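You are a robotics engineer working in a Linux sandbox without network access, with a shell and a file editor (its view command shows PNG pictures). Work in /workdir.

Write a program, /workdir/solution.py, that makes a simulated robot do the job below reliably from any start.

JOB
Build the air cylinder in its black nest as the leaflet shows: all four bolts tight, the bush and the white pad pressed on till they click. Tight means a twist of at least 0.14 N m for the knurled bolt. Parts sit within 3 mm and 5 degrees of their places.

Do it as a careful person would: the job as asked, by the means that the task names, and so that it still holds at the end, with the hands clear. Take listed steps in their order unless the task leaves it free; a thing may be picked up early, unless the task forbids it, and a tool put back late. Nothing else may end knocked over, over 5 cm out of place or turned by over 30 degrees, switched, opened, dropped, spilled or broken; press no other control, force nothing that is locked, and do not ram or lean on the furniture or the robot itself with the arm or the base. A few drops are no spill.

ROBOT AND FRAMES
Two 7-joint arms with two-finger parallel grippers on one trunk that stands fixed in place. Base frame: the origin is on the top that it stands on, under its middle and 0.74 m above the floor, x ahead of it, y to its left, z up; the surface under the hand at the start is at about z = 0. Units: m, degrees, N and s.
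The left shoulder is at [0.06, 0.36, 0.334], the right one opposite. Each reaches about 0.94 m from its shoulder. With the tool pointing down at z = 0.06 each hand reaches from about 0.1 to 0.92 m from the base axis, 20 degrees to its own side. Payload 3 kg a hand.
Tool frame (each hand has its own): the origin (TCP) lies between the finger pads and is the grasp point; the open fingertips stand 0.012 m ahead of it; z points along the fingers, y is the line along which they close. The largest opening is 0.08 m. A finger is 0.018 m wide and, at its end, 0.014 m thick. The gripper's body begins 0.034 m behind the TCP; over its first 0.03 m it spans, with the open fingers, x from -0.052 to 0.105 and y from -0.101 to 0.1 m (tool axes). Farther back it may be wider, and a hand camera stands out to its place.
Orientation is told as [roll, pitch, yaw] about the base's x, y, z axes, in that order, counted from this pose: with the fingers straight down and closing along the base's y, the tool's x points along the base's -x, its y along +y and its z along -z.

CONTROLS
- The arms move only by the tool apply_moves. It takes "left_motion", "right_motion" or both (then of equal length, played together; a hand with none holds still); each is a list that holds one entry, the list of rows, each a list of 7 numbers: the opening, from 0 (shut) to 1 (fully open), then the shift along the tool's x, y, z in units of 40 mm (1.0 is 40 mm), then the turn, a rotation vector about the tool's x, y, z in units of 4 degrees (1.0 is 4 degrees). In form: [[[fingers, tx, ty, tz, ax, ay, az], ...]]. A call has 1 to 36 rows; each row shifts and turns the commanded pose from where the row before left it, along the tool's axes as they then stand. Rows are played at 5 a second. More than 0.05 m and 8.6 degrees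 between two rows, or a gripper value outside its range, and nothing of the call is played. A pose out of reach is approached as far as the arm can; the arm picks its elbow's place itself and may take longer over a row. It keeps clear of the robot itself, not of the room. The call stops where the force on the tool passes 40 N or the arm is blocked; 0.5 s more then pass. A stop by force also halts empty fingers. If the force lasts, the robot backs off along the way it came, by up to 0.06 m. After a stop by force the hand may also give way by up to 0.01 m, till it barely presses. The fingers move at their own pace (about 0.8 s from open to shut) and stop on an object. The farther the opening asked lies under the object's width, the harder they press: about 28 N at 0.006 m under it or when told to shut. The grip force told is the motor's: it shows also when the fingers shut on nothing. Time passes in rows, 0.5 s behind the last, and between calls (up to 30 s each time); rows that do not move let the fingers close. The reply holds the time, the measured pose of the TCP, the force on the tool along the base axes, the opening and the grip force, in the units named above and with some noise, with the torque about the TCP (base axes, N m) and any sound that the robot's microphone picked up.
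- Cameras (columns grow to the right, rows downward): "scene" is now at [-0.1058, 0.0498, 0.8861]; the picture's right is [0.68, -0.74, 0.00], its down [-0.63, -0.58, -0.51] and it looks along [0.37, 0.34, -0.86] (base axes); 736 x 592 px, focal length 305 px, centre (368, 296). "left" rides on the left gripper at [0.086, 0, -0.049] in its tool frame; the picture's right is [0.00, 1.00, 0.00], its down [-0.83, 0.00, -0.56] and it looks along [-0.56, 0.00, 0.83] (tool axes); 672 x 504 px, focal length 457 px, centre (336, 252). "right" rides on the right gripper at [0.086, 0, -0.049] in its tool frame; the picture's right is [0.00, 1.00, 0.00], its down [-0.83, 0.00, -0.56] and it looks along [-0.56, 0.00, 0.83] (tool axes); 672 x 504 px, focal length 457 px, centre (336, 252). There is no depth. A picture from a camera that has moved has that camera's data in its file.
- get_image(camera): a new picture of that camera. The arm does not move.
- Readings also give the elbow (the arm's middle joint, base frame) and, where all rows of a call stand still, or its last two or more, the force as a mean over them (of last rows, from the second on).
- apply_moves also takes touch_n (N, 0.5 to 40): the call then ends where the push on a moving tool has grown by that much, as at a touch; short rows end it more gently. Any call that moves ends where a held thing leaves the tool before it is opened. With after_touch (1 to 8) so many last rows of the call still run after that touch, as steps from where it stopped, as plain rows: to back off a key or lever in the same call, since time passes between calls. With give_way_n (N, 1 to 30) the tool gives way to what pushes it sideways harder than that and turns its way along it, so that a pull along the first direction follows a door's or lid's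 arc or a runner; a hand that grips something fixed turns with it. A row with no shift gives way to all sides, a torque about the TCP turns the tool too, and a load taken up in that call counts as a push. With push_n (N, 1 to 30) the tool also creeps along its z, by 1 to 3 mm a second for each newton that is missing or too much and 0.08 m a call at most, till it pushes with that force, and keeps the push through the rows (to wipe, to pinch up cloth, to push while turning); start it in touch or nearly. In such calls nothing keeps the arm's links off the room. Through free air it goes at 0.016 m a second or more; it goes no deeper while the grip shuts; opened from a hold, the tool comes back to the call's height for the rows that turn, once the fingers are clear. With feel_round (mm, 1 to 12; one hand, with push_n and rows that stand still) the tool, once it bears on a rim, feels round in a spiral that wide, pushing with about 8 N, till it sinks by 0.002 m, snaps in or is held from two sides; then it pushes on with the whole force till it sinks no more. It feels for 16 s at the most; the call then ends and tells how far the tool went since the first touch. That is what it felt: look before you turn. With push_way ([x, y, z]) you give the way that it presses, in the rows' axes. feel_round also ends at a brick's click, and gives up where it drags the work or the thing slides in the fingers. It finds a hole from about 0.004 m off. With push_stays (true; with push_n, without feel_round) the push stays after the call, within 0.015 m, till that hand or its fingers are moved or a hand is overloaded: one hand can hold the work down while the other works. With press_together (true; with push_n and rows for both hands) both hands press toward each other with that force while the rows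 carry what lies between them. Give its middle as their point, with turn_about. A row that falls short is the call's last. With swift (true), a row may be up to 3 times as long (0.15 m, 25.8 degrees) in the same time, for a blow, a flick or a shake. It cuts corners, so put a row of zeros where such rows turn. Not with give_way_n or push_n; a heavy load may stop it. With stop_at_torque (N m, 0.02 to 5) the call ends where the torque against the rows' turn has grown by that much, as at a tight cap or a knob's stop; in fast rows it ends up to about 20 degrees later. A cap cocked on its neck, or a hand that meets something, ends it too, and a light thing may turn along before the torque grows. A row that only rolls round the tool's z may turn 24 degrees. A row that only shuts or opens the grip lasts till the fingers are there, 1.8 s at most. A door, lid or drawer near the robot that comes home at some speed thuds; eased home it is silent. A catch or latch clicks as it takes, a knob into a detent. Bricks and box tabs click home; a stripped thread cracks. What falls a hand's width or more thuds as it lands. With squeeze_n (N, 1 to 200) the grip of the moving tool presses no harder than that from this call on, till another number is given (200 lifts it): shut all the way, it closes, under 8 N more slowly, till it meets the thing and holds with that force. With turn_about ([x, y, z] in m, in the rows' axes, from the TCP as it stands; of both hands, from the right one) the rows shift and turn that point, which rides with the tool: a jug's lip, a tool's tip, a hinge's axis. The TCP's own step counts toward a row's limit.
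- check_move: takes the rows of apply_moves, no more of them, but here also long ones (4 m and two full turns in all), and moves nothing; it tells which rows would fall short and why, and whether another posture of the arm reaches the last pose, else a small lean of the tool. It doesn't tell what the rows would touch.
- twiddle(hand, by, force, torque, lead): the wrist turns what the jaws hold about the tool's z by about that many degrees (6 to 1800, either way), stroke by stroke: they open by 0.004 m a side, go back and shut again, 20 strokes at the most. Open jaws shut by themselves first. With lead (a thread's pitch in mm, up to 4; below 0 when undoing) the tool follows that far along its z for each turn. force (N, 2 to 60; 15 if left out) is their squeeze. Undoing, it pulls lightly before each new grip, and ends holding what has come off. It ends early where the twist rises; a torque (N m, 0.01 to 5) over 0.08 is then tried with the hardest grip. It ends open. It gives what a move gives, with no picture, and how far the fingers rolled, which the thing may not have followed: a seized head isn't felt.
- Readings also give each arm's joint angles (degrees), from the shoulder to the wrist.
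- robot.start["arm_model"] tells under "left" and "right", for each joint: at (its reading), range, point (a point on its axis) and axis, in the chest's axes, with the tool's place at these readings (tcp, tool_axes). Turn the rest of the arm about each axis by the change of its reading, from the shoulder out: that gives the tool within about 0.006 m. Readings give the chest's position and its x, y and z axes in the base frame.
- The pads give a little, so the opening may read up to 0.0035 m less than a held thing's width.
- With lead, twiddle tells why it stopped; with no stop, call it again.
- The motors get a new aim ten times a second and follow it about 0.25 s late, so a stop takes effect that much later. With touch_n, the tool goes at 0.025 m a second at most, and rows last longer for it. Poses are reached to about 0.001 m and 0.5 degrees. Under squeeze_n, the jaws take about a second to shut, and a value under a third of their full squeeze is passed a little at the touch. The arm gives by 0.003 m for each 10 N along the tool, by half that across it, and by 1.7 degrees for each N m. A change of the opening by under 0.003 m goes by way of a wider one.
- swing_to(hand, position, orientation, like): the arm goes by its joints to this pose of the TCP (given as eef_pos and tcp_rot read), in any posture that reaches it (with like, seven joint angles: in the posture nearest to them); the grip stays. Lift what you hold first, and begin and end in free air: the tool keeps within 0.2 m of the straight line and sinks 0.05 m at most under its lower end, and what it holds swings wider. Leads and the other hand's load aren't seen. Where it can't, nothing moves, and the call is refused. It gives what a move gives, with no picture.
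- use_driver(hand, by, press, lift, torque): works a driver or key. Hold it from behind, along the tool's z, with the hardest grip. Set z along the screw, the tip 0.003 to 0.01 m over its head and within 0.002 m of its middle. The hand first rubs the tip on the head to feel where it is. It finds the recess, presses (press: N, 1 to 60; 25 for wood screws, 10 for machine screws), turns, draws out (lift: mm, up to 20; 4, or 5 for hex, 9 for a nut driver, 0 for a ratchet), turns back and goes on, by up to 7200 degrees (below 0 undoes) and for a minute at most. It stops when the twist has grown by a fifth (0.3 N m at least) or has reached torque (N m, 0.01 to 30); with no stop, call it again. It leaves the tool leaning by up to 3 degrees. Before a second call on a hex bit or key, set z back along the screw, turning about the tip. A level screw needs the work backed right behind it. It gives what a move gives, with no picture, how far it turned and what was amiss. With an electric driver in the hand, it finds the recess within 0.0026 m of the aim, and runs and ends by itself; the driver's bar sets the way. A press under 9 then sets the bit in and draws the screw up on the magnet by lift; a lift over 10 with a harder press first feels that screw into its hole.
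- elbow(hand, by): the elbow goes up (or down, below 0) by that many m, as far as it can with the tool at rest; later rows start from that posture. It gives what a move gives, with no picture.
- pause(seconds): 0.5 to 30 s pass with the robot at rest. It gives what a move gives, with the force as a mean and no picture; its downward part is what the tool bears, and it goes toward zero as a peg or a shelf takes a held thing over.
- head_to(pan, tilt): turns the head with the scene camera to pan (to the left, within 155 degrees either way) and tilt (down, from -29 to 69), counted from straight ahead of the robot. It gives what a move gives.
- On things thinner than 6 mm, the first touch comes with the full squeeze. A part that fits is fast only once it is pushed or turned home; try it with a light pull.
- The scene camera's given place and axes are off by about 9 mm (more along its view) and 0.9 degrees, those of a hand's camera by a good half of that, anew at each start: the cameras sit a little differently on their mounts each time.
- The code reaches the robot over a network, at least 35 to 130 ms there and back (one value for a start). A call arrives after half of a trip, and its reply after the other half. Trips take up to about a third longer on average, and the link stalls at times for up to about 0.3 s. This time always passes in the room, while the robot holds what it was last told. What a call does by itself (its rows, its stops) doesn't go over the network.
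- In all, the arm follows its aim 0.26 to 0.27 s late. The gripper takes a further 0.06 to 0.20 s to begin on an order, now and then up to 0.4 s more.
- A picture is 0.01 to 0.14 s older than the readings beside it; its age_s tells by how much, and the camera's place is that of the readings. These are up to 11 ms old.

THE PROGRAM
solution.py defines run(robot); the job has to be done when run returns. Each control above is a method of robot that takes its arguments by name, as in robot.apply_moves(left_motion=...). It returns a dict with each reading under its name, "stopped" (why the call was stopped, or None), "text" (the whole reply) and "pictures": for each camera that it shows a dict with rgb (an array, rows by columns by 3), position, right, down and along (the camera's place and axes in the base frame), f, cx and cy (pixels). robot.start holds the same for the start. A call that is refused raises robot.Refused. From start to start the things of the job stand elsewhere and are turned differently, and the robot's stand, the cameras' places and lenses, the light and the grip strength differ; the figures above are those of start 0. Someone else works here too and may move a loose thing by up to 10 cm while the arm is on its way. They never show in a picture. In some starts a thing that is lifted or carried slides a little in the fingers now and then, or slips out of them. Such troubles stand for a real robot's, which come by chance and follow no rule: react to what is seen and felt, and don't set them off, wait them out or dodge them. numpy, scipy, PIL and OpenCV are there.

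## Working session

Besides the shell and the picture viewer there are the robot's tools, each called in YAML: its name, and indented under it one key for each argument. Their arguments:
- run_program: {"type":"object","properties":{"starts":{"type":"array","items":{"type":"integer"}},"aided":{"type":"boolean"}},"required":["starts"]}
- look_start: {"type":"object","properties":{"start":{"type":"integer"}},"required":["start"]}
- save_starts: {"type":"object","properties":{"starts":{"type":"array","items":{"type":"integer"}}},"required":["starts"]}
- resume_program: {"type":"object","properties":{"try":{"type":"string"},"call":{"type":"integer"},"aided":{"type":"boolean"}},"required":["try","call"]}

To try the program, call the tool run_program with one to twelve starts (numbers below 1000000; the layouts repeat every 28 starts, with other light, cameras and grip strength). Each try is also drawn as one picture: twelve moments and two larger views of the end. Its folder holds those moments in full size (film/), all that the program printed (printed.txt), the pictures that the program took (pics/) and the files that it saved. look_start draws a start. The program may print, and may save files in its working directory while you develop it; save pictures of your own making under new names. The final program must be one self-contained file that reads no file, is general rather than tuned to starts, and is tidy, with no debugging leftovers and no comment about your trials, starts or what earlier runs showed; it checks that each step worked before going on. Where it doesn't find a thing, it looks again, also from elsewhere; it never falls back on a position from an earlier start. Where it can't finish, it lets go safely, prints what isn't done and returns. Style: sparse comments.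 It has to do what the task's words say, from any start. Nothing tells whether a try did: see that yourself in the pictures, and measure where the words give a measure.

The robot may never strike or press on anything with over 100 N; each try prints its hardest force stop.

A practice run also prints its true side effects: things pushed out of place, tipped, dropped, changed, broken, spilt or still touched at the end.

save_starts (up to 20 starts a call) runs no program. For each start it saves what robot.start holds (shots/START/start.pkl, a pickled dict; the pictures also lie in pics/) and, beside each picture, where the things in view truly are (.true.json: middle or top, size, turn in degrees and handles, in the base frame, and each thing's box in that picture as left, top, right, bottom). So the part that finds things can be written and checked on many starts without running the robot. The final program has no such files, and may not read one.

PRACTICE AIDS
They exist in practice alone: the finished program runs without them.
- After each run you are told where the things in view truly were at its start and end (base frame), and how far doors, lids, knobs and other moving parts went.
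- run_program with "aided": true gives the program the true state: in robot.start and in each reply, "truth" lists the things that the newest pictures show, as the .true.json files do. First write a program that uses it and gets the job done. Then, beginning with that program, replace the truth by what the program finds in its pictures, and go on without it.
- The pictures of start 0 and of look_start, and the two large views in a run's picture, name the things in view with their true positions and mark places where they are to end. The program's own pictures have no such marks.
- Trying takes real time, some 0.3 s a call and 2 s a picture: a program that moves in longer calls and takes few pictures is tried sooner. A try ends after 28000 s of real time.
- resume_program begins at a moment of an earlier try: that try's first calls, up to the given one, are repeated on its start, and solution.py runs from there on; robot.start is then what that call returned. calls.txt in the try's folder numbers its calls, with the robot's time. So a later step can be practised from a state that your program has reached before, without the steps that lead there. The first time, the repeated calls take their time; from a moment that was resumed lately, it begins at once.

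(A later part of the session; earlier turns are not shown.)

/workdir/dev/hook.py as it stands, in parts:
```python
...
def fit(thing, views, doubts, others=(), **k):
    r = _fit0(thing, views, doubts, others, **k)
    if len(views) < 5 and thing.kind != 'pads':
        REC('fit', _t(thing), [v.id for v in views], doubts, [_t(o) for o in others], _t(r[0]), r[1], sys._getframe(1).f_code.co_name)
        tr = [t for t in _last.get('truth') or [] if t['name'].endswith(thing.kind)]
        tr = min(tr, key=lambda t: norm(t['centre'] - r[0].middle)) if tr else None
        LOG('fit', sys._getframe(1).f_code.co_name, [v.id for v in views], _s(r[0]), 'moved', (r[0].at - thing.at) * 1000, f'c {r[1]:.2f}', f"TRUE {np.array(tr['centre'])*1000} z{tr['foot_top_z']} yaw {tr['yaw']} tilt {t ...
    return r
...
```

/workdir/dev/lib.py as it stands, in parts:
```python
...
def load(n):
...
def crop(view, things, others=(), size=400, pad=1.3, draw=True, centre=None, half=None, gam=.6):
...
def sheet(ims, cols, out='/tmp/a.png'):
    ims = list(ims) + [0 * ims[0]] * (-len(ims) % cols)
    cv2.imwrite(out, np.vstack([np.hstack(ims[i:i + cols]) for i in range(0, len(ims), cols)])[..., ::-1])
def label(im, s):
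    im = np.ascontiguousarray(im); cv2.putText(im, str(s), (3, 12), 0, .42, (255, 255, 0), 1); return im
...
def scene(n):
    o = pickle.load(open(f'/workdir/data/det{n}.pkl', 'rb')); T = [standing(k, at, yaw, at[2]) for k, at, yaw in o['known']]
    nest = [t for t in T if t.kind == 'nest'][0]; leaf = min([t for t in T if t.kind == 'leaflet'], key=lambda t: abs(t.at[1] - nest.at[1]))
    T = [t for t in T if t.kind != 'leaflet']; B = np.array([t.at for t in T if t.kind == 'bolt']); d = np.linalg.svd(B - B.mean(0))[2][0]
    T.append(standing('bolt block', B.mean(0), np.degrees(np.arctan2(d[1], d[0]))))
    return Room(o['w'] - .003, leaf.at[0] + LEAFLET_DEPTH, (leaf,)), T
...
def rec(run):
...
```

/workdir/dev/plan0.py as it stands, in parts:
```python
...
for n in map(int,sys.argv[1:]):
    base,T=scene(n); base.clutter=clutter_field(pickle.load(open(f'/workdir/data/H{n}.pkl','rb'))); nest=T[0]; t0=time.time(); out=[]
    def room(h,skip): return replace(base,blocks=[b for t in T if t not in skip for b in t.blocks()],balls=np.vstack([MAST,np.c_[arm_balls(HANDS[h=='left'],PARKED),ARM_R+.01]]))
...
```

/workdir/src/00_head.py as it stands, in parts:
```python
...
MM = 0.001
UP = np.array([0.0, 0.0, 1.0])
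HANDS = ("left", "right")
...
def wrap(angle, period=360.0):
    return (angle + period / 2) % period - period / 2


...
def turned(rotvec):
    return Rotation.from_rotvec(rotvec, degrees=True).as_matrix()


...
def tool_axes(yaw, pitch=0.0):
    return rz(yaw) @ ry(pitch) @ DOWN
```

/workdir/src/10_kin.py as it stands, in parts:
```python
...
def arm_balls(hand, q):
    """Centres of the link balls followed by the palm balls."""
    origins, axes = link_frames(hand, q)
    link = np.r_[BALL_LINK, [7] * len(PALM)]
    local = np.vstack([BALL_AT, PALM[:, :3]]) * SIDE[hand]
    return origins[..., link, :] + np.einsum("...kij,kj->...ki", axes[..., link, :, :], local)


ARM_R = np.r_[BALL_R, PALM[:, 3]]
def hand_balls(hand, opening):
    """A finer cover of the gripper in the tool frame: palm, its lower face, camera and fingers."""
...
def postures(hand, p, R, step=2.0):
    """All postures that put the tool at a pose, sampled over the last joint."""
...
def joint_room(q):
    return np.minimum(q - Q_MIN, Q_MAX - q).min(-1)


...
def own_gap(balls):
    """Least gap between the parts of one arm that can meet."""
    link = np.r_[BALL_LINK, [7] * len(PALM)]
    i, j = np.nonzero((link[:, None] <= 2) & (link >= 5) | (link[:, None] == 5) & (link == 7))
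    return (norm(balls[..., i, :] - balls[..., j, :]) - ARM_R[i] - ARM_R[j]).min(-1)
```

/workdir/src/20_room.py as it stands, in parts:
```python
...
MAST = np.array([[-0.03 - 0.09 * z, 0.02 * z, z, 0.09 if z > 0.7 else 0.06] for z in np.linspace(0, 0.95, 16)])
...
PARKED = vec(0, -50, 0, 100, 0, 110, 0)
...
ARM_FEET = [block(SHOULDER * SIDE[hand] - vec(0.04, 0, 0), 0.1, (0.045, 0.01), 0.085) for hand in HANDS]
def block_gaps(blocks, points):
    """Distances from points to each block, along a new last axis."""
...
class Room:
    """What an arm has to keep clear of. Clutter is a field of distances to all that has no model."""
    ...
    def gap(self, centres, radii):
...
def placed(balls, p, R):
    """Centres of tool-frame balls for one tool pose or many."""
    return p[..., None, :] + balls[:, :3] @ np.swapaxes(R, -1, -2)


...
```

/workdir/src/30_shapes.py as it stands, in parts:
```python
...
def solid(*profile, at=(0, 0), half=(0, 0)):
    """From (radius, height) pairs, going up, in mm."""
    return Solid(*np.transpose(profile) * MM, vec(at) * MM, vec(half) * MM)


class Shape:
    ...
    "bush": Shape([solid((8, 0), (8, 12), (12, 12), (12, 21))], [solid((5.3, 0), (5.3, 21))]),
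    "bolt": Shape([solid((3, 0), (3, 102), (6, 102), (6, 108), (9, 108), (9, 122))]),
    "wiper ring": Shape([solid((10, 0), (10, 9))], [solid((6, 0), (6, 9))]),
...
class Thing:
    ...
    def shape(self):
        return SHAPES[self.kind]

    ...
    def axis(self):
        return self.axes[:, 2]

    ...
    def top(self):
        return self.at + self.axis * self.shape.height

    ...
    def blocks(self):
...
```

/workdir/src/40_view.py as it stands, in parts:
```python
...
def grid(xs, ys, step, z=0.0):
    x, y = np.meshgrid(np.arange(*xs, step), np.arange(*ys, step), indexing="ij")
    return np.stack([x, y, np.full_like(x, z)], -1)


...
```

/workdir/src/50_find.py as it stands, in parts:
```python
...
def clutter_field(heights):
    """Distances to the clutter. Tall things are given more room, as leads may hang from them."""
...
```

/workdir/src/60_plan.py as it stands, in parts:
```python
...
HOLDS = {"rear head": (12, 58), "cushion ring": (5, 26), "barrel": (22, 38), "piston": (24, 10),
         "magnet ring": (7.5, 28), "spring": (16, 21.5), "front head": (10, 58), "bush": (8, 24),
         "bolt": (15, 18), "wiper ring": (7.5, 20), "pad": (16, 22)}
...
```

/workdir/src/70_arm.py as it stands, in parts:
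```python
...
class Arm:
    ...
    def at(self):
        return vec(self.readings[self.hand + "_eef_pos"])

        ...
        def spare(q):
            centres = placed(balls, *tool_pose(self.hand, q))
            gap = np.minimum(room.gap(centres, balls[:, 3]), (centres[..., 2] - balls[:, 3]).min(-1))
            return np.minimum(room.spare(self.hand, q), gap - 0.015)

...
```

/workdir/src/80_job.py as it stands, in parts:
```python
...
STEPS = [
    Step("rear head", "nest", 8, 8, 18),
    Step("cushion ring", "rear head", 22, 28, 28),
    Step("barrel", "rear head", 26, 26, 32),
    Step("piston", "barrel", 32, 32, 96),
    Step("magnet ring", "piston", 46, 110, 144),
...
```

View /tmp/a.png

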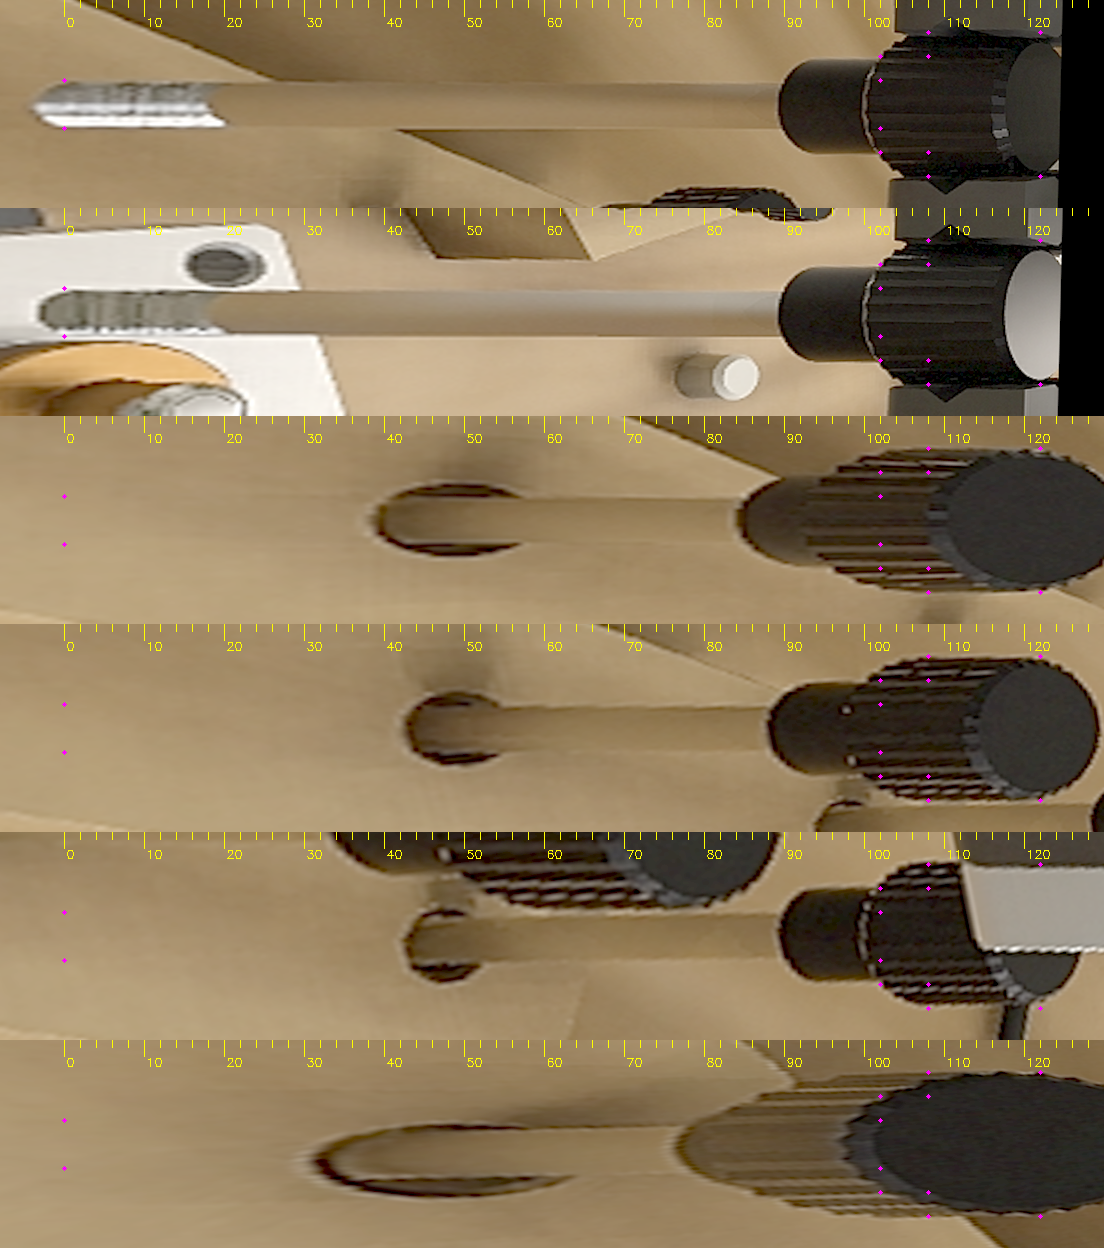

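```bash
cd /workdir && python - <<'E'
s=open('src/30_shapes.py').read()
s=s.replace('''"bolt": Shape([solid((3, 0), (3, 102), (6, 102), (6, 108), (9, 108), (9, 122))]),''','''"bolt": Shape([solid((2.2, 0), (2.9, 0.8), (2.9, 22), (2.9, 94), (5.7, 94), (5.7, 106), (8.7, 106.5), (8.7, 121),
                         (7.8, 122))]),''')
open('src/30_shapes.py','w').write(s)
E
cat > /tmp/b.py <<'E'
exec(open('/workdir/dev/lib.py').read())
V,F,L=rec('017_start112')
ims=[];seen={}
for f in F:
    if f['caller']=='check_held': seen.setdefault(f['thing'].kind,[]).append(f)
for k,fs in seen.items():
    if k=='cushion ring': continue
    f=fs[0]; v=V[f['ids'][0]]; r,c=fit(f['thing'],[v],f['doubts'],f['others'])
    ims.append(label(crop(v,[r],size=480,pad=1.15 if k not in('bolt','piston') else 1.3),f'{k} {c:.2f}')); print(k,(r.at-f['thing'].at)@v.tool*1000,np.degrees(r.axis@v.tool)[:2],np.degrees(f['thing'].axis@v.tool)[:2])
sheet(ims,4)
E
OMP_NUM_THREADS=1 python /tmp/b.py
```

```text
rear head [-0.22 -0.02  0.23] [-0.09  0.04] [-0.  -0.1]
barrel [-0.07  0.13 -0.04] [23.5 -0. ] [23.3   0.18]
piston [-0.62 -0.15  0.52] [0.8  0.12] [-0. -0.]
magnet ring [-0.36 -0.09  0.27] [-13.     0.14] [-12.01   0.1 ]
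spring [-0.92  0.32 -0.24] [-11.52  -0.1 ] [-11.72   0.1 ]
front head [-0.75  0.03  0.1 ] [-33.43  -0.29] [-33.6   -0.24]
bush [-1.73 -0.03  0.56] [24.8  -0.04] [23.3  -0.18]
bolt [-0.71  0.08 -0.2 ] [0.16 0.08] [-0.1  0.3]
```

View /tmp/a.png

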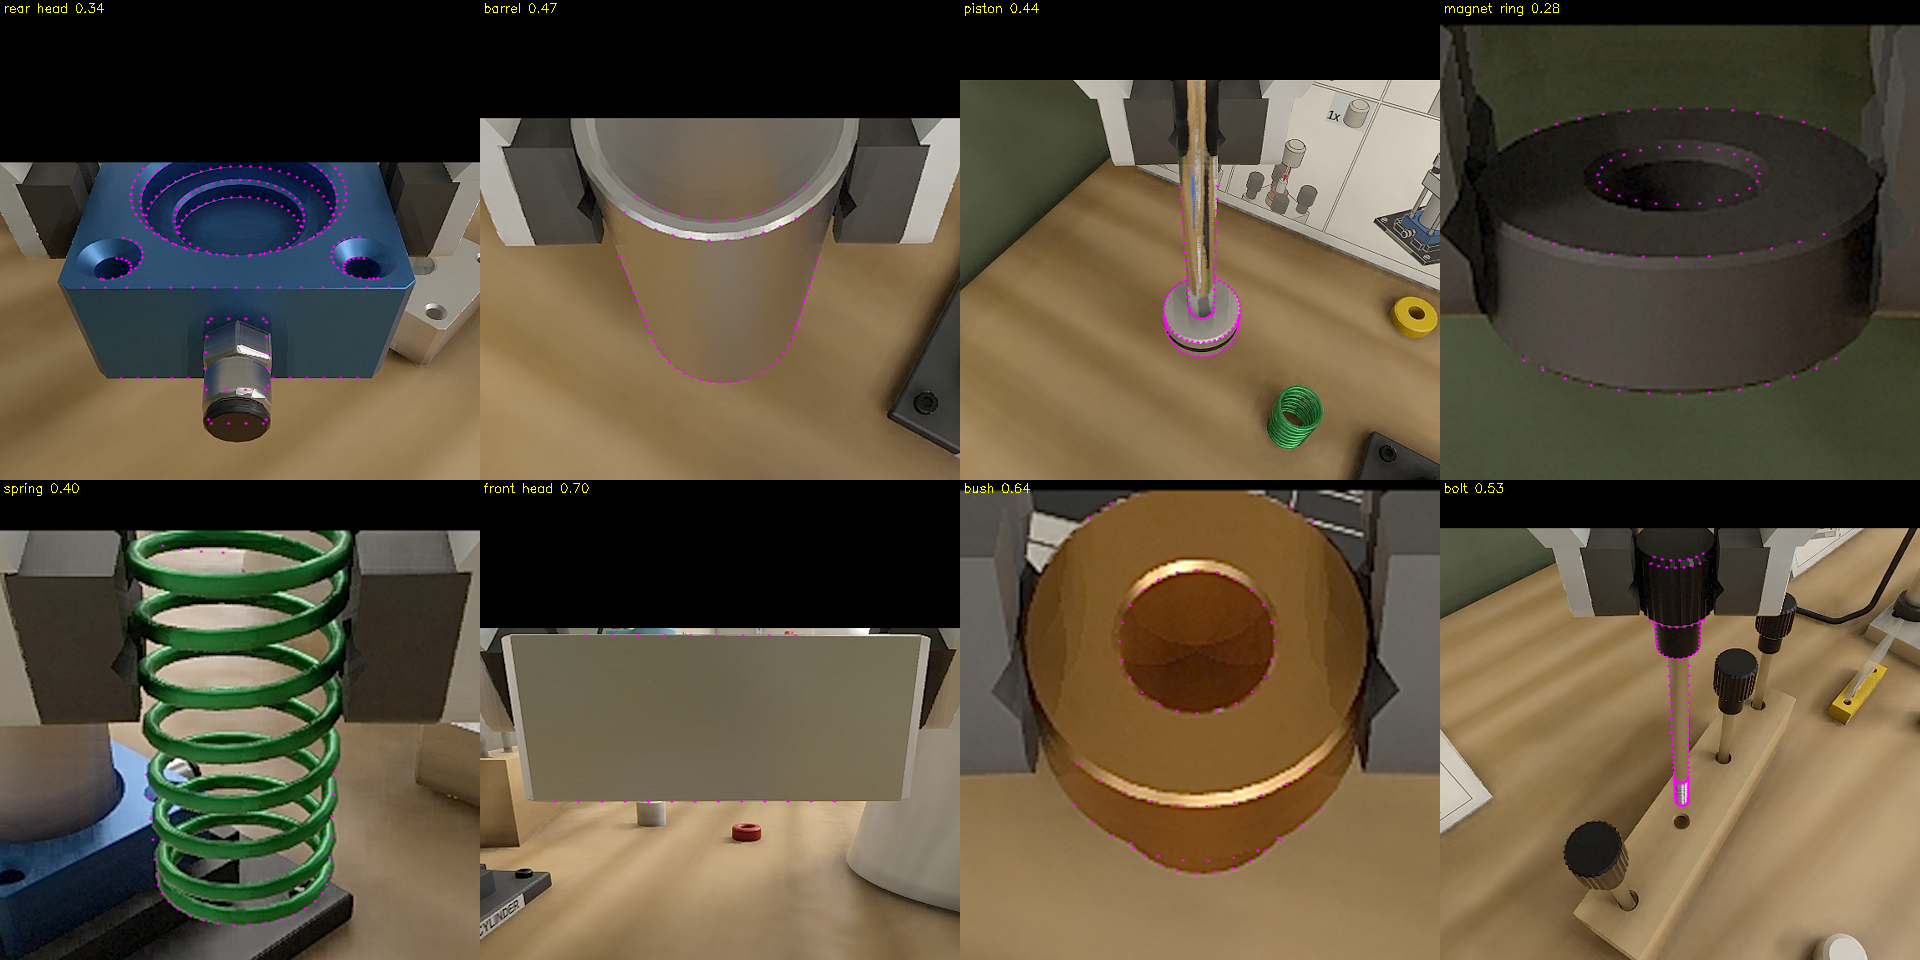

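```bash
cd /workdir && cat >> dev/lib.py <<'E'
def topmap(base, T, title='', balls=None, S=800, y1=None):
    y1 = y1 or base.left_wall + .04
    P = grid((-.08, .6), (y1 - .78, y1), 1 / S)[::-1, ::-1]; im = np.full(P.shape, 235, np.uint8)
    im[P[..., 1] > base.left_wall] = (60, 110, 60)
    im[replace(base, left_wall=9, clutter=None, blocks=(), balls=()).gap(P[..., None, :], 0) < 0] = (200, 200, 255)
    if base.clutter is not None: im[Room(9, 9, clutter=base.clutter, balls=()).gap(P[..., None, :], 0) < 0] = (255, 200, 200)
    im[block_gaps(ARM_FEET, P).min(-1) < 0] = 170
    px = lambda p: (int((y1 - p[1]) * S), int((.6 - p[0]) * S))
    for t in sorted(T, key=lambda t: t.top[2]):
        im[block_gaps(t.blocks(), P).min(-1) < 0] = (int(min(255, t.top[2] * 2000)), 60, 160)
    for t in T:
        if 'bolt' not in t.kind: cv2.putText(im, t.kind[:4], (px(t.at)[0] - 12, px(t.at)[1] - int(t.shape.radius * S * .8) - 3), 0, .4, (0, 0, 0), 1)
    for b in balls if balls is not None else (): cv2.circle(im, px(b), int(b[3] * S), (0, 150, 0), 1)
    cv2.putText(im, str(title), (40, 20), 0, .6, (0, 0, 0), 2); return im
def scenec(n):
    base, T = scene(n); base.clutter = clutter_field(pickle.load(open(f'/workdir/data/H{n}.pkl', 'rb'))); return base, T
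E
cat > /tmp/b.py <<'E'
exec(open('/workdir/dev/lib.py').read())
sheet([topmap(*scenec(n),f'{n} {k}',S=620) for n,k in [(1,'rear'),(4,'rear'),(14,'rear'),(19,'rear'),(25,'rear'),(3,'mag'),(16,'mag,cush'),(6,'front'),(8,'cush'),(11,'cush'),(0,''),(9,'')]],4)
E
OMP_NUM_THREADS=1 python /tmp/b.py
```

```text
(no output)
```

View /tmp/a.png

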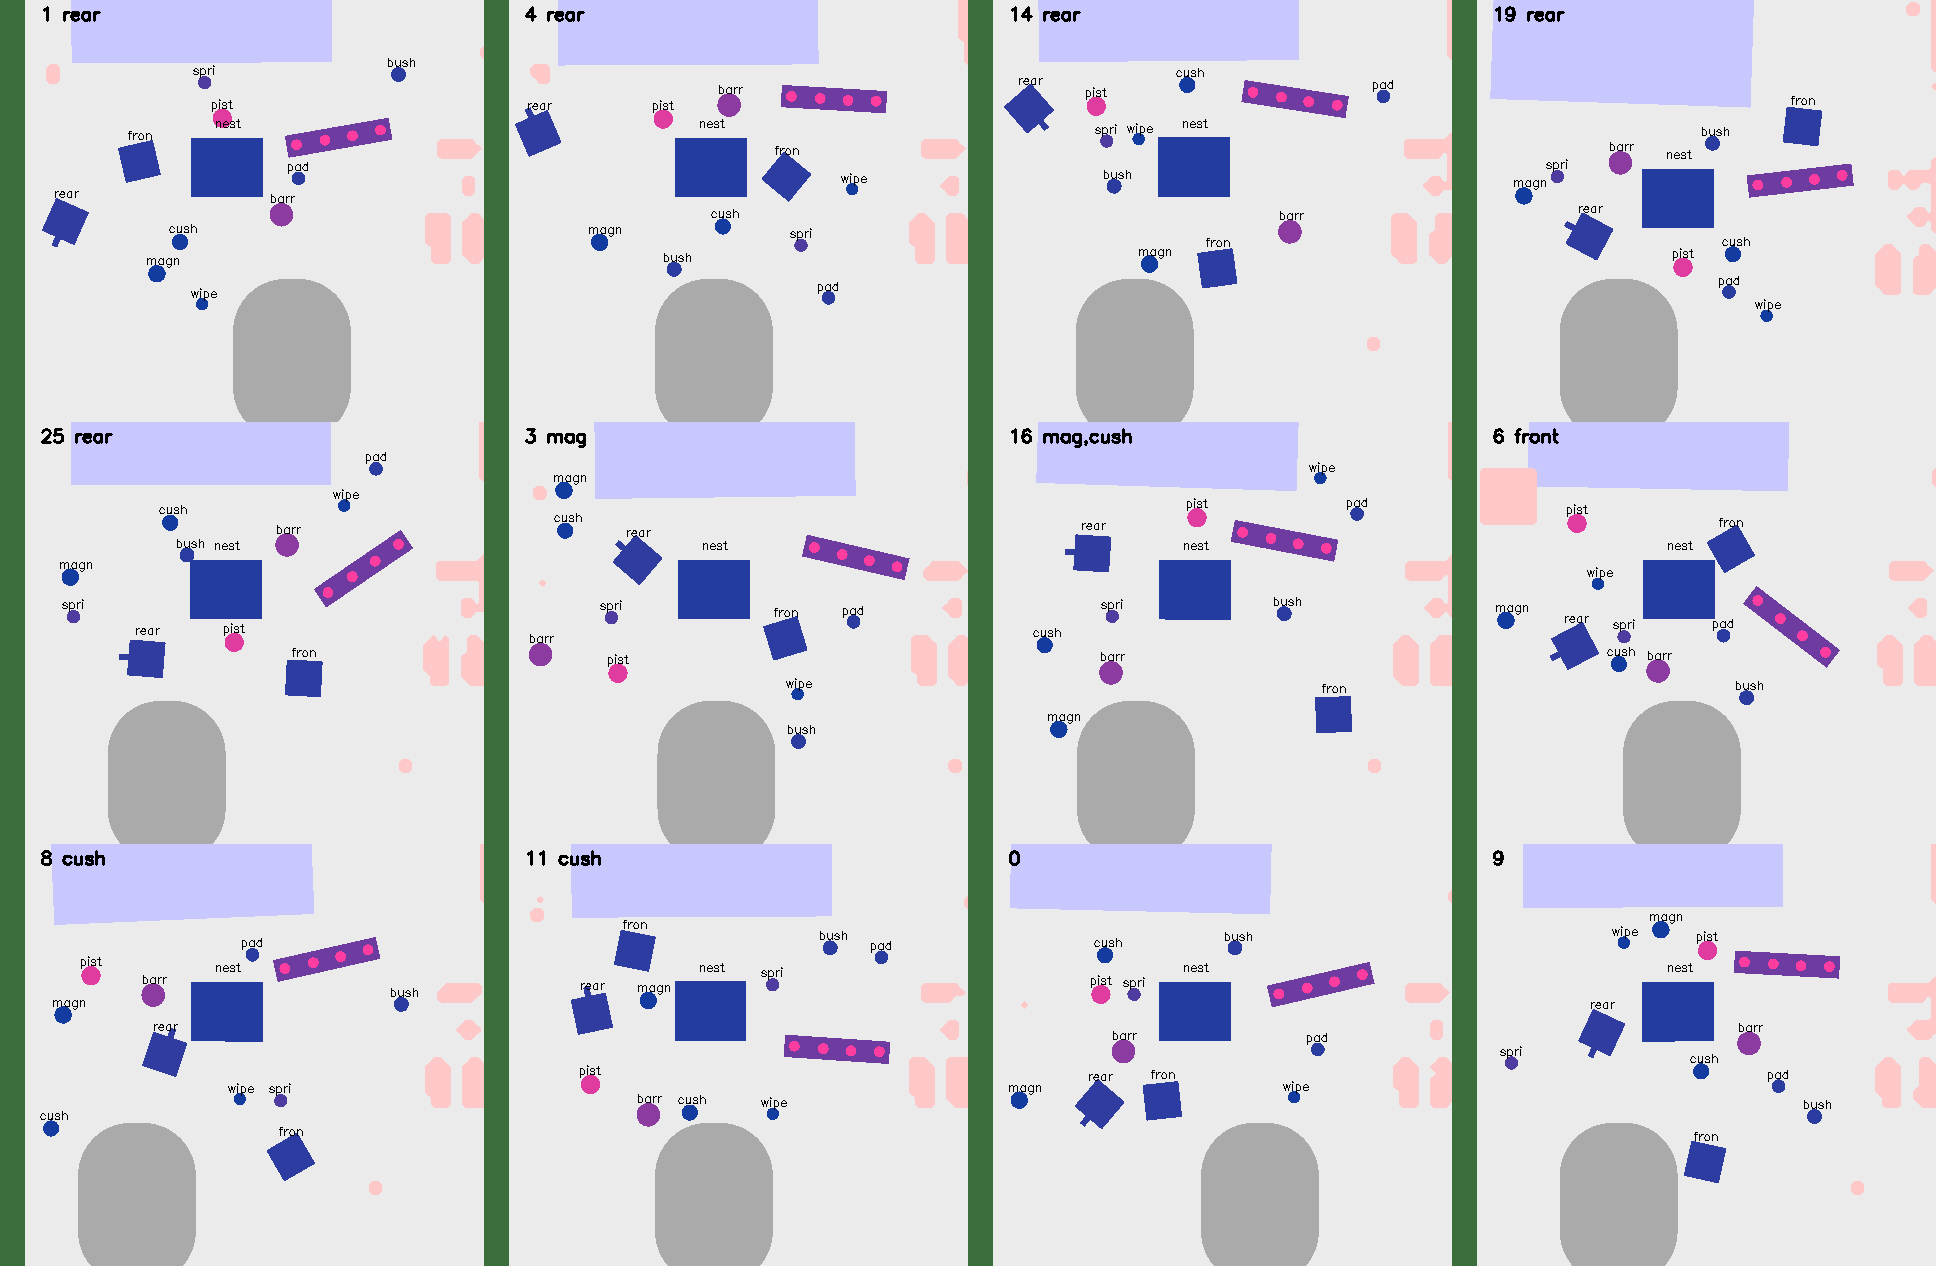

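```bash
cd /workdir && cat > dev/hard.py <<'E'
exec(open('/workdir/dev/lib.py').read())
ORDER=[s.kind for s in STEPS]
cases=[(1,'rear head'),(4,'rear head'),(14,'rear head'),(19,'rear head'),(25,'rear head'),(3,'magnet ring'),(16,'magnet ring'),(16,'cushion ring'),(6,'front head'),(8,'cushion ring'),(11,'cushion ring')]
for n,k in cases[int(sys.argv[1])::2]:
    base,T=scene(n); t=[t for t in T if t.kind==k][0]
    for mode in ('all','fixed'):
        keep=[o for o in T if o is not t and (o.kind in('nest','bolt block','bolt') or mode=='all' and ORDER.index(o.kind)>ORDER.index(k))]
        res=[]
        for h in HANDS:
            room=replace(base,blocks=[b for o in keep for b in o.blocks()],balls=np.vstack([MAST,np.c_[arm_balls(HANDS[h=='left'],PARKED),ARM_R]]))
            for off in ((0,-12,12,-24,24) if 'head' in k else (0,)):
              balls=hand_balls(h,min(.08,HOLDS[k][1]*MM+.01+abs(off)*.0005))
              for yaw in (t.yaw+off+np.arange(0,360,90) if 'head' in k else np.arange(0,360,7.5)):
                for pitch in range(-60,61,6):
                    for roll in (0,-8,8,-16,16):
                        R=tool_axes(yaw,pitch)@turned([roll,0,0]); p=t.at+UP*max(t.shape.height-.006,.008)-R[:,2]*.007
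                        c=placed(balls,p,R); g=min(room.gap(c,balls[:,3]),(c[:16,2]-balls[:16,3]).min())
                        if g<.003: continue
                        q=postures(h,p,R,4.); q=q[joint_room(q)>4]
                        if not len(q): continue
                        s=room.spare(h,q); i=s.argmax()
                        if s[i]>-.01: res.append((abs(roll),abs(off),-min(g-.004,s[i]),h[0],round(wrap(yaw)),pitch,roll,off,round(g*1000),round(s[i]*1000)))
        print(n,k,mode,t.at[:2],round(base.left_wall,3),len(res))
        seen=set(); c=0
        for r in sorted(res):
            if r[:2] not in seen and c<3: seen.add(r[:2]); print('    ',r[3:]); c+=1+(r[2]<-.004)*2
E
export OMP_NUM_THREADS=1; (python dev/hard.py 0 > /tmp/h0 & python dev/hard.py 1 > /tmp/h1; wait); cat /tmp/h0 /tmp/h1
```

```text
1 rear head all [0.24 0.73] 0.791 187
     ('l', 66, -18, 0, 0, 17, 31)
1 rear head fixed [0.24 0.73] 0.791 194
     ('l', 66, -18, 0, 0, 17, 31)
14 rear head all [0.42 0.53] 0.589 12
     ('l', 119, -24, 0, -12, 7, 10)
     ('l', 65, -12, 0, 24, 4, 26)
     ('l', 119, -18, 8, -12, 9, 10)
14 rear head fixed [0.42 0.53] 0.589 101
     ('l', -127, 60, 0, 12, 19, 23)
25 rear head all [0.22 0.39] 0.589 645
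     ('l', 175, -12, 0, 0, 29, 21)
25 rear head fixed [0.22 0.39] 0.589 714
     ('l', -5, 42, 0, 0, 34, 29)
16 magnet ring all [0.1  0.48] 0.591 13
     ('l', -135, -12, 8, 0, 13, 1)
     ('l', -135, -18, 16, 0, 16, 4)
16 magnet ring fixed [0.1  0.48] 0.591 13
     ('l', -135, -12, 8, 0, 13, 1)
     ('l', -135, -18, 16, 0, 16, 4)
6 front head all [0.4  0.28] 0.691 496
     ('l', -48, 36, 0, 12, 13, 31)
6 front head fixed [0.4  0.28] 0.691 496
     ('l', -48, 36, 0, 12, 13, 31)
11 cushion ring all [0.17 0.4 ] 0.691 106
     ('l', -30, 60, 0, 0, 11, 5)
11 cushion ring fixed [0.17 0.4 ] 0.691 435
     ('l', -150, -18, 0, 0, 18, 9)
4 rear head all [0.38 0.64] 0.691 105
     ('l', -67, 54, 0, 0, 17, 7)
4 rear head fixed [0.38 0.64] 0.691 122
     ('l', -67, 54, 0, 0, 17, 31)
19 rear head all [0.22 0.41] 0.589 304
     ('l', -28, 18, 0, 0, 18, 13)
19 rear head fixed [0.22 0.41] 0.589 800
     ('l', -28, 42, 0, 0, 27, 31)
3 magnet ring all [0.49 0.61] 0.695 40
     ('l', 82, 0, 0, 0, 8, 16)
3 magnet ring fixed [0.49 0.61] 0.695 40
     ('l', 82, 0, 0, 0, 8, 16)
16 cushion ring all [0.24 0.51] 0.591 120
     ('l', 98, 0, 0, 0, 13, 24)
16 cushion ring fixed [0.24 0.51] 0.591 746
     ('l', 90, -6, 0, 0, 40, 31)
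8 cushion ring all [0.14 0.5 ] 0.541 2
     ('l', 98, -12, -16, 0, 8, -6)
8 cushion ring fixed [0.14 0.5 ] 0.541 2
     ('l', 98, -12, -16, 0, 8, -6)
```

```bash
cd /workdir && sed -n '/==== step 3/,/==== step 4/p' runs/017_start112/log.txt | grep -v -E "pause" | sed -E -e 's/  */ /g' -e 's/\[ /[/g' -e "s/'//g" -e 's/\{.*\}//' -e 's/ F\[/ F[/' | cut -c1-200 | head -48
```

```text
==== step 3 piston after call 217 real 385
>> take piston [356.9 616.2 0. ] yaw 0.0 lean [0. 0.] stance left [356.9 616.2 100. ] [0. 0. 30.] q[-42. -9. 1. 157. 0. 32. -11.] cost 2.6
 218 251s apply l o80 d[0. 0. 0.] r[0. 0. 0.] -> [329.5 465.4 114.1] [0.1 24.2 -15.1] F[0.5 -0.6 0.7] w80.1 q[-19 -5 3 162 -17 46 -17] 
 219 253s swing l dq 1 -> [421.4 679.4 261.8] [7.3 -13.4 21.2] F[0.4 -0.2 0.5] w80.1 q[-42 -11 1 148 -4 29 -16] 
 220 255s swing l dq 0 -> [357.2 616. 170. ] [0. -0.1 30. ] F[0.1 0.9 -0.4] w80.1 q[-41 -9 1 157 0 32 -11] 
fit take [222] piston [357.3 616.3 0. ] yaw 0.0 lean [0. 0.] moved [0.4 0.1 0. ] c 0.49 TRUE [357. 616. 56.] z[0.0, 0.112] yaw -27.0 tilt 0
 223 258s apply l o22 d[-0.2 0.3 33.9] r[0.1 0.1 0. ] -> [356.8 615.4 136.6] [0. 0. 30.] F[0.3 -0.6 -0.1] w22.2 q[-41 -3 0 158 0 26 -11] 
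 224 260s apply l touch_n: 6 o22 d[-0.9 0.6 36.6] r[0. 0. 0.] -> [356.8 617.4 98.9] [0. 0. 30.] F[0.4 0.2 0. ] w22.2 q[-41 4 0 157 0 19 -11] 
 225 261s apply l o22 d[0.1 -1.2 -1.1] r[0. 0. 0.] -> [357. 616.9 101. ] [0. 0. 30.] F[-0.3 0.7 0.2] w22.2 q[-41 4 0 158 0 19 -11] 
 226 262s apply l o22 d[0. -0.6 1. ] r[0. 0. 0.] -> [358. 616.1 99.6] [0. 0. 30.] F[0.6 0.4 -0.4] w22.2 q[-41 4 0 158 0 19 -11] 
 227 263s apply l o22 d[0.5 0.6 -0.4] r[0. 0. 0.] -> [357.4 616.7 100.4] [0. 0. 30.] F[-0.1 0.9 -0.7] w22.2 q[-41 4 0 158 0 19 -11] 
 228 264s apply l o22 d[0.3 -0.3 0.4] r[0. 0. 0.] -> [357.6 616.5 100.2] [0. 0. 30.] F[1. -0.1 0.5] w22.2 q[-41 4 0 158 0 19 -11] 
 229 265s apply l o22 d[0.4 0. 0.2] r[0. 0. 0.] -> [357.6 616.5 100.2] [0. 0. 30.] F[-0.5 -0.4 -0.1] w22.2 q[-41 4 0 158 0 19 -11] 
 230 266s apply l o0 d[0. 0. 0.] r[0. 0. 0.] -> [357.4 616.3 98.9] [0. 0. 30.] F[0.5 -0.2 -0.5] w9.4 q[-41 4 0 158 0 19 -11] 
 231 268s apply l o0 d[0. 0. -70.] r[0. 0. 0.] -> [357.7 615.8 170.7] [0. 0. 30.] F[-0.4 -0.4 -1. ] w9.4 q[-40 -9 0 157 0 32 -10] 
fit check_held [233] piston [358.4 615.8 69.8] yaw -0.1 lean [-0.8 -0.4] moved [0.6 0.2 -0.5] c 0.44 TRUE [357. 616. 127.] z[0.071, 0.183] yaw -27.0 tilt 0
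>> put Step(kind=piston, guide=barrel, seat=32, release=32, meets=96, corner=None) stance left [330.1 465.4 132. ] [0. 0. -74.7] q[-81. -77. 65. 166. 63. 83. -143.] cost 2.5
 234 270s swing l dq 2 -> [363.1 589.1 214. ] [-1.9 -1.9 14.7] F[0.5 1. -0.9] w9.4 q[-45 -19 7 158 8 40 -29] 
 235 271s swing l dq 2 -> [362.9 558.8 248.2] [-2. -4.4 -0.6] F[0.1 0.3 -0.6] w9.4 q[-50 -28 16 160 16 46 -47] 
 236 272s swing l dq 0 -> [359.2 528.3 269.6] [-0.5 -5.5 -16.3] F[0.5 -0.9 -1.2] w9.4 q[-58 -38 28 161 27 54 -67] 
 237 274s swing l dq 2 -> [353.5 500.2 276.7] [0.9 -5.2 -32.1] F[0.1 -0.1 -0.2] w9.4 q[-61 -46 35 162 34 60 -85] 
 238 275s swing l dq 4 -> [347.4 478.5 269.1] [2. -3.6 -47.1] F[-0.6 -0.2 -0.8] w9.4 q[-66 -54 43 164 42 65 -102] 
 239 276s swing l dq 5 -> [340.6 466. 249.6] [1.8 -1.7 -61.2] F[0.2 0.2 -0.1] w9.4 q[-71 -62 53 166 51 71 -121] 
 240 277s swing l dq 6 -> [330.5 465.8 221.1] [-0.1 0.1 -74.8] F[0.2 -0.8 -0.7] w9.4 q[-78 -71 63 167 60 77 -140] 
fit check_held [242] piston [330.9 465.1 120.7] yaw -104.8 lean [-0.4 0.8] moved [0.5 0.1 -0. ] c 0.53 TRUE [330. 466. 178.] z[0.122, 0.234] yaw -132.0 tilt 0
fit put [242] barrel [330.5 465.6 26. ] yaw 0.3 lean [0. 0.] moved [-0.1 -0.1 0. ] c 0.58 TRUE [331. 466. 61.] z[0.026, 0.096] yaw 129.0 tilt 0
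 243 280s apply l o0 d[-1.3 0.1 16.5] r[0.2 0.7 0. ] -> [331. 463.9 204.6] [0. 0.6 -74.7] F[1. -0.4 0.1] w9.4 q[-77 -69 66 168 62 74 -140] 
 244 280s apply l o0 d[0.6 0.1 -0.1] r[0.3 0.2 0.1] -> [330.6 465.4 204.4] [-0.6 0.9 -74.7] F[0.3 -0.5 -0.7] w9.4 q[-78 -70 67 167 62 75 -140] 
 245 281s apply l o0 d[-0.9 0.1 -0.3] r[-0.3 -0.1 0.1] -> [331.3 464. 204.9] [-0.2 1.1 -74.7] F[-0.1 -0.6 -0.5] w9.4 q[-77 -70 67 168 62 75 -140] 
 246 282s apply l o0 d[0.6 -0.2 0.2] r[0.1 -0.3 0.1] -> [330.5 464.5 205.2] [-0.4 0.4 -75.2] F[0.1 0.3 -0.7] w9.4 q[-78 -69 66 168 62 75 -141] 
 247 283s apply l o0 d[-0.1 0.4 0.5] r[-0.1 0.4 -0.4] -> [330.6 464.1 204.7] [-0.2 1.1 -74.7] F[0. 0.7 -1.9] w9.4 q[-77 -70 67 168 62 74 -140] 
fit check_held [249] piston [330.4 465.5 104.3] yaw -104.8 lean [-0.2 0.2] moved [0. 0. 0.2] c 0.51 TRUE [330. 465. 162.] z[0.105, 0.218] yaw -132.0 tilt 1
fit put [249] barrel [330.5 465.6 26. ] yaw 0.3 lean [0. 0.] moved [0. 0. 0.] c 0.58 TRUE [331. 466. 61.] z[0.026, 0.096] yaw 129.0 tilt 0
 250 286s apply l o0 d[-0.4 0.4 5.1] r[0.1 0.1 0.1] -> [331.3 464.1 199.2] [-0.2 1.1 -74.7] F[-0.1 1.1 -0.5] w9.4 q[-77 -69 68 168 63 74 -140] 
 251 286s apply l o0 d[-0.1 -0.2 -0.4] r[0.1 0.1 0.1] -> [331.4 464. 199.2] [-0.2 1.1 -74.7] F[-0.7 -0.7 -1.3] w9.4 q[-77 -69 68 168 63 74 -140] 
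 252 288s apply l o0 d[0. -0.2 -0.4] r[0.1 0.1 0.1] -> [331.7 464. 200. ] [-0.9 1.3 -74.7] F[-0.4 0.5 -1.1] w9.4 q[-78 -69 68 167 63 74 -140] 
 253 288s apply l o0 d[0.1 -0.5 0.5] r[-0.6 -0.1 0.1] -> [330.7 464.8 199.6] [-0.2 1.1 -75.2] F[-0.5 0.6 -0.5] w9.4 q[-77 -69 68 168 63 73 -141] 
 254 289s apply l o0 d[-0.9 0.2 0. ] r[0.2 0.1 -0.4] -> [331.5 463.9 199.4] [-0.2 1.1 -74.7] F[1. -0.3 -1. ] w9.4 q[-77 -69 68 168 63 73 -140] 
 257 295s apply l touch_n: 5 o0 d[-1.3 0.1 70.7] r[0.1 0.1 0.1] -> [330.6 462.8 129.1] [-0.2 1.2 -74.7] F[0. 0.3 -1.8] w9.4 q[-82 -62 84 169 78 63 -144] 
 260 298s apply l push_n: 8, push_way: [-0.02, 0.0, 1.0] o0 d[0. 0. 0.] r[0. 0. 0.] -> [330.6 462.9 125.3] [-0.2 1. -74.7] F[0.5 1. 5.4] w9.4 q[-82 -62 85 169 78 63 -144] 
 263 301s apply l o17 d[0. 0. 0.] r[0. 0. 0.] -> [330.6 462.9 125.2] [-0.2 1. -74.7] F[-0.1 0. -0.4] w17.5 q[-82 -62 85 169 78 63 -144] 
 264 302s apply l o17 d[4.2 -0.1 -95.7] r[0. 0. 0.] -> [329.1 464.7 219.1] [-0.2 1. -74.7] F[-0.2 0.1 0.2] w17.5 q[-77 -70 63 167 59 76 -139] 
==== step 4 magnet ring after call 266 real 470
```

```bash
cd /workdir && cat > dev/hard.py <<'E'
exec(open('/workdir/dev/lib.py').read())
n,k=[(8,'cushion ring'),(16,'magnet ring')][int(sys.argv[1])]
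base,T=scene(n); t=[t for t in T if t.kind==k][0]; base.left_wall=round(base.left_wall*20)/20-.001; print(n,t.at*1000,base.left_wall)
for roll in (0,3,-3,8,-8,16,-16,30,-30,45,-45):
  res=[]
  for h in HANDS:
    room=replace(base,blocks=[],balls=np.vstack([MAST,np.c_[arm_balls(HANDS[h=='left'],PARKED),ARM_R]]))
    balls=hand_balls(h,HOLDS[k][1]*MM+.008)
    for yaw in np.arange(0,360,5):
        for pitch in range(-66,67,4):
            R=tool_axes(yaw,pitch)@turned([roll,0,0]); p=t.at+UP*.008-R[:,2]*.008
            c=placed(balls,p,R); g=min(room.gap(c,balls[:,3]),(c[:16,2]-balls[:16,3]).min())
            if g<.002: continue
            q=postures(h,p,R,3.); q=q[joint_room(q)>2]
            if not len(q): continue
            s=room.spare(h,q); i=s.argmax()
            res.append((-min(g-.012,s[i]),h[0],round(wrap(yaw)),pitch,'hand',round(g*1000),'spare',round(s[i]*1000),'own',round(own_gap(arm_balls(h,q[i]))*1000),q[i].round().astype(int).tolist()))
  print(roll,len(res),sorted(res)[0][1:] if res else '')
E
export OMP_NUM_THREADS=1; (python dev/hard.py 0 > /tmp/h0 & python dev/hard.py 1 > /tmp/h1; wait); cat /tmp/h0 /tmp/h1
```

```text
8 [141.02 498.43   0.  ] 0.549
0 142 ('l', 105, -14, 'hand', 13, 'spare', -24, 'own', -4, [-151, -30, 139, 171, 158, 13, -62])
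3 134 ('l', 110, -14, 'hand', 7, 'spare', -29, 'own', -9, [-151, -29, 137, 172, 161, 15, -62])
-3 150 ('l', 105, -10, 'hand', 8, 'spare', -16, 'own', 4, [-154, -28, 142, 171, 143, 12, -47])
8 110 ('l', -100, 42, 'hand', 3, 'spare', -43, 'own', -23, [67, 53, -40, 168, -151, 7, 88])
-8 149 ('l', 100, -6, 'hand', 11, 'spare', -6, 'own', 14, [16, 26, -30, 170, 128, 8, -41])
16 91 ('l', -110, 42, 'hand', 7, 'spare', -41, 'own', -21, [69, 55, -39, 167, -150, 5, 82])
-16 137 ('l', 100, -10, 'hand', 11, 'spare', 0, 'own', 20, [1, 28, -13, 166, 123, -5, -32])
30 40 ('l', -140, 22, 'hand', 2, 'spare', -29, 'own', -9, [-124, -46, 137, 169, -158, 9, 43])
-30 78 ('l', 85, 2, 'hand', 4, 'spare', -7, 'own', 16, [-88, -91, 128, 172, 98, 90, 4])
45 0 
-45 0 
16 [104.06 484.34   0.  ] 0.599
0 1016 ('l', -150, -14, 'hand', 10, 'spare', -4, 'own', 16, [-44, 21, 10, 171, 113, -5, 64])
3 994 ('l', -140, -14, 'hand', 17, 'spare', 3, 'own', 23, [-42, 22, 9, 171, 114, -5, 73])
-3 996 ('l', 10, 50, 'hand', 5, 'spare', -6, 'own', 14, [51, 52, -49, 168, 52, 50, -56])
8 856 ('l', -135, -10, 'hand', 22, 'spare', 5, 'own', 25, [-14, 24, -13, 170, 131, 1, 67])
-8 854 ('l', 15, 50, 'hand', 7, 'spare', -5, 'own', 15, [26, 33, -42, 171, 14, 35, -26])
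16 744 ('l', -130, -10, 'hand', 22, 'spare', 7, 'own', 27, [-7, 29, -14, 166, 141, -4, 67])
-16 738 ('l', 25, 50, 'hand', 8, 'spare', 0, 'own', 20, [38, 41, -45, 169, 32, 41, -32])
30 409 ('l', -130, -2, 'hand', 4, 'spare', -3, 'own', 17, [22, 38, -51, 167, -137, -3, -20])
-30 396 ('l', -110, 14, 'hand', 3, 'spare', -14, 'own', 6, [10, -43, -156, 163, -161, -5, -101])
45 0 
-45 0 
```

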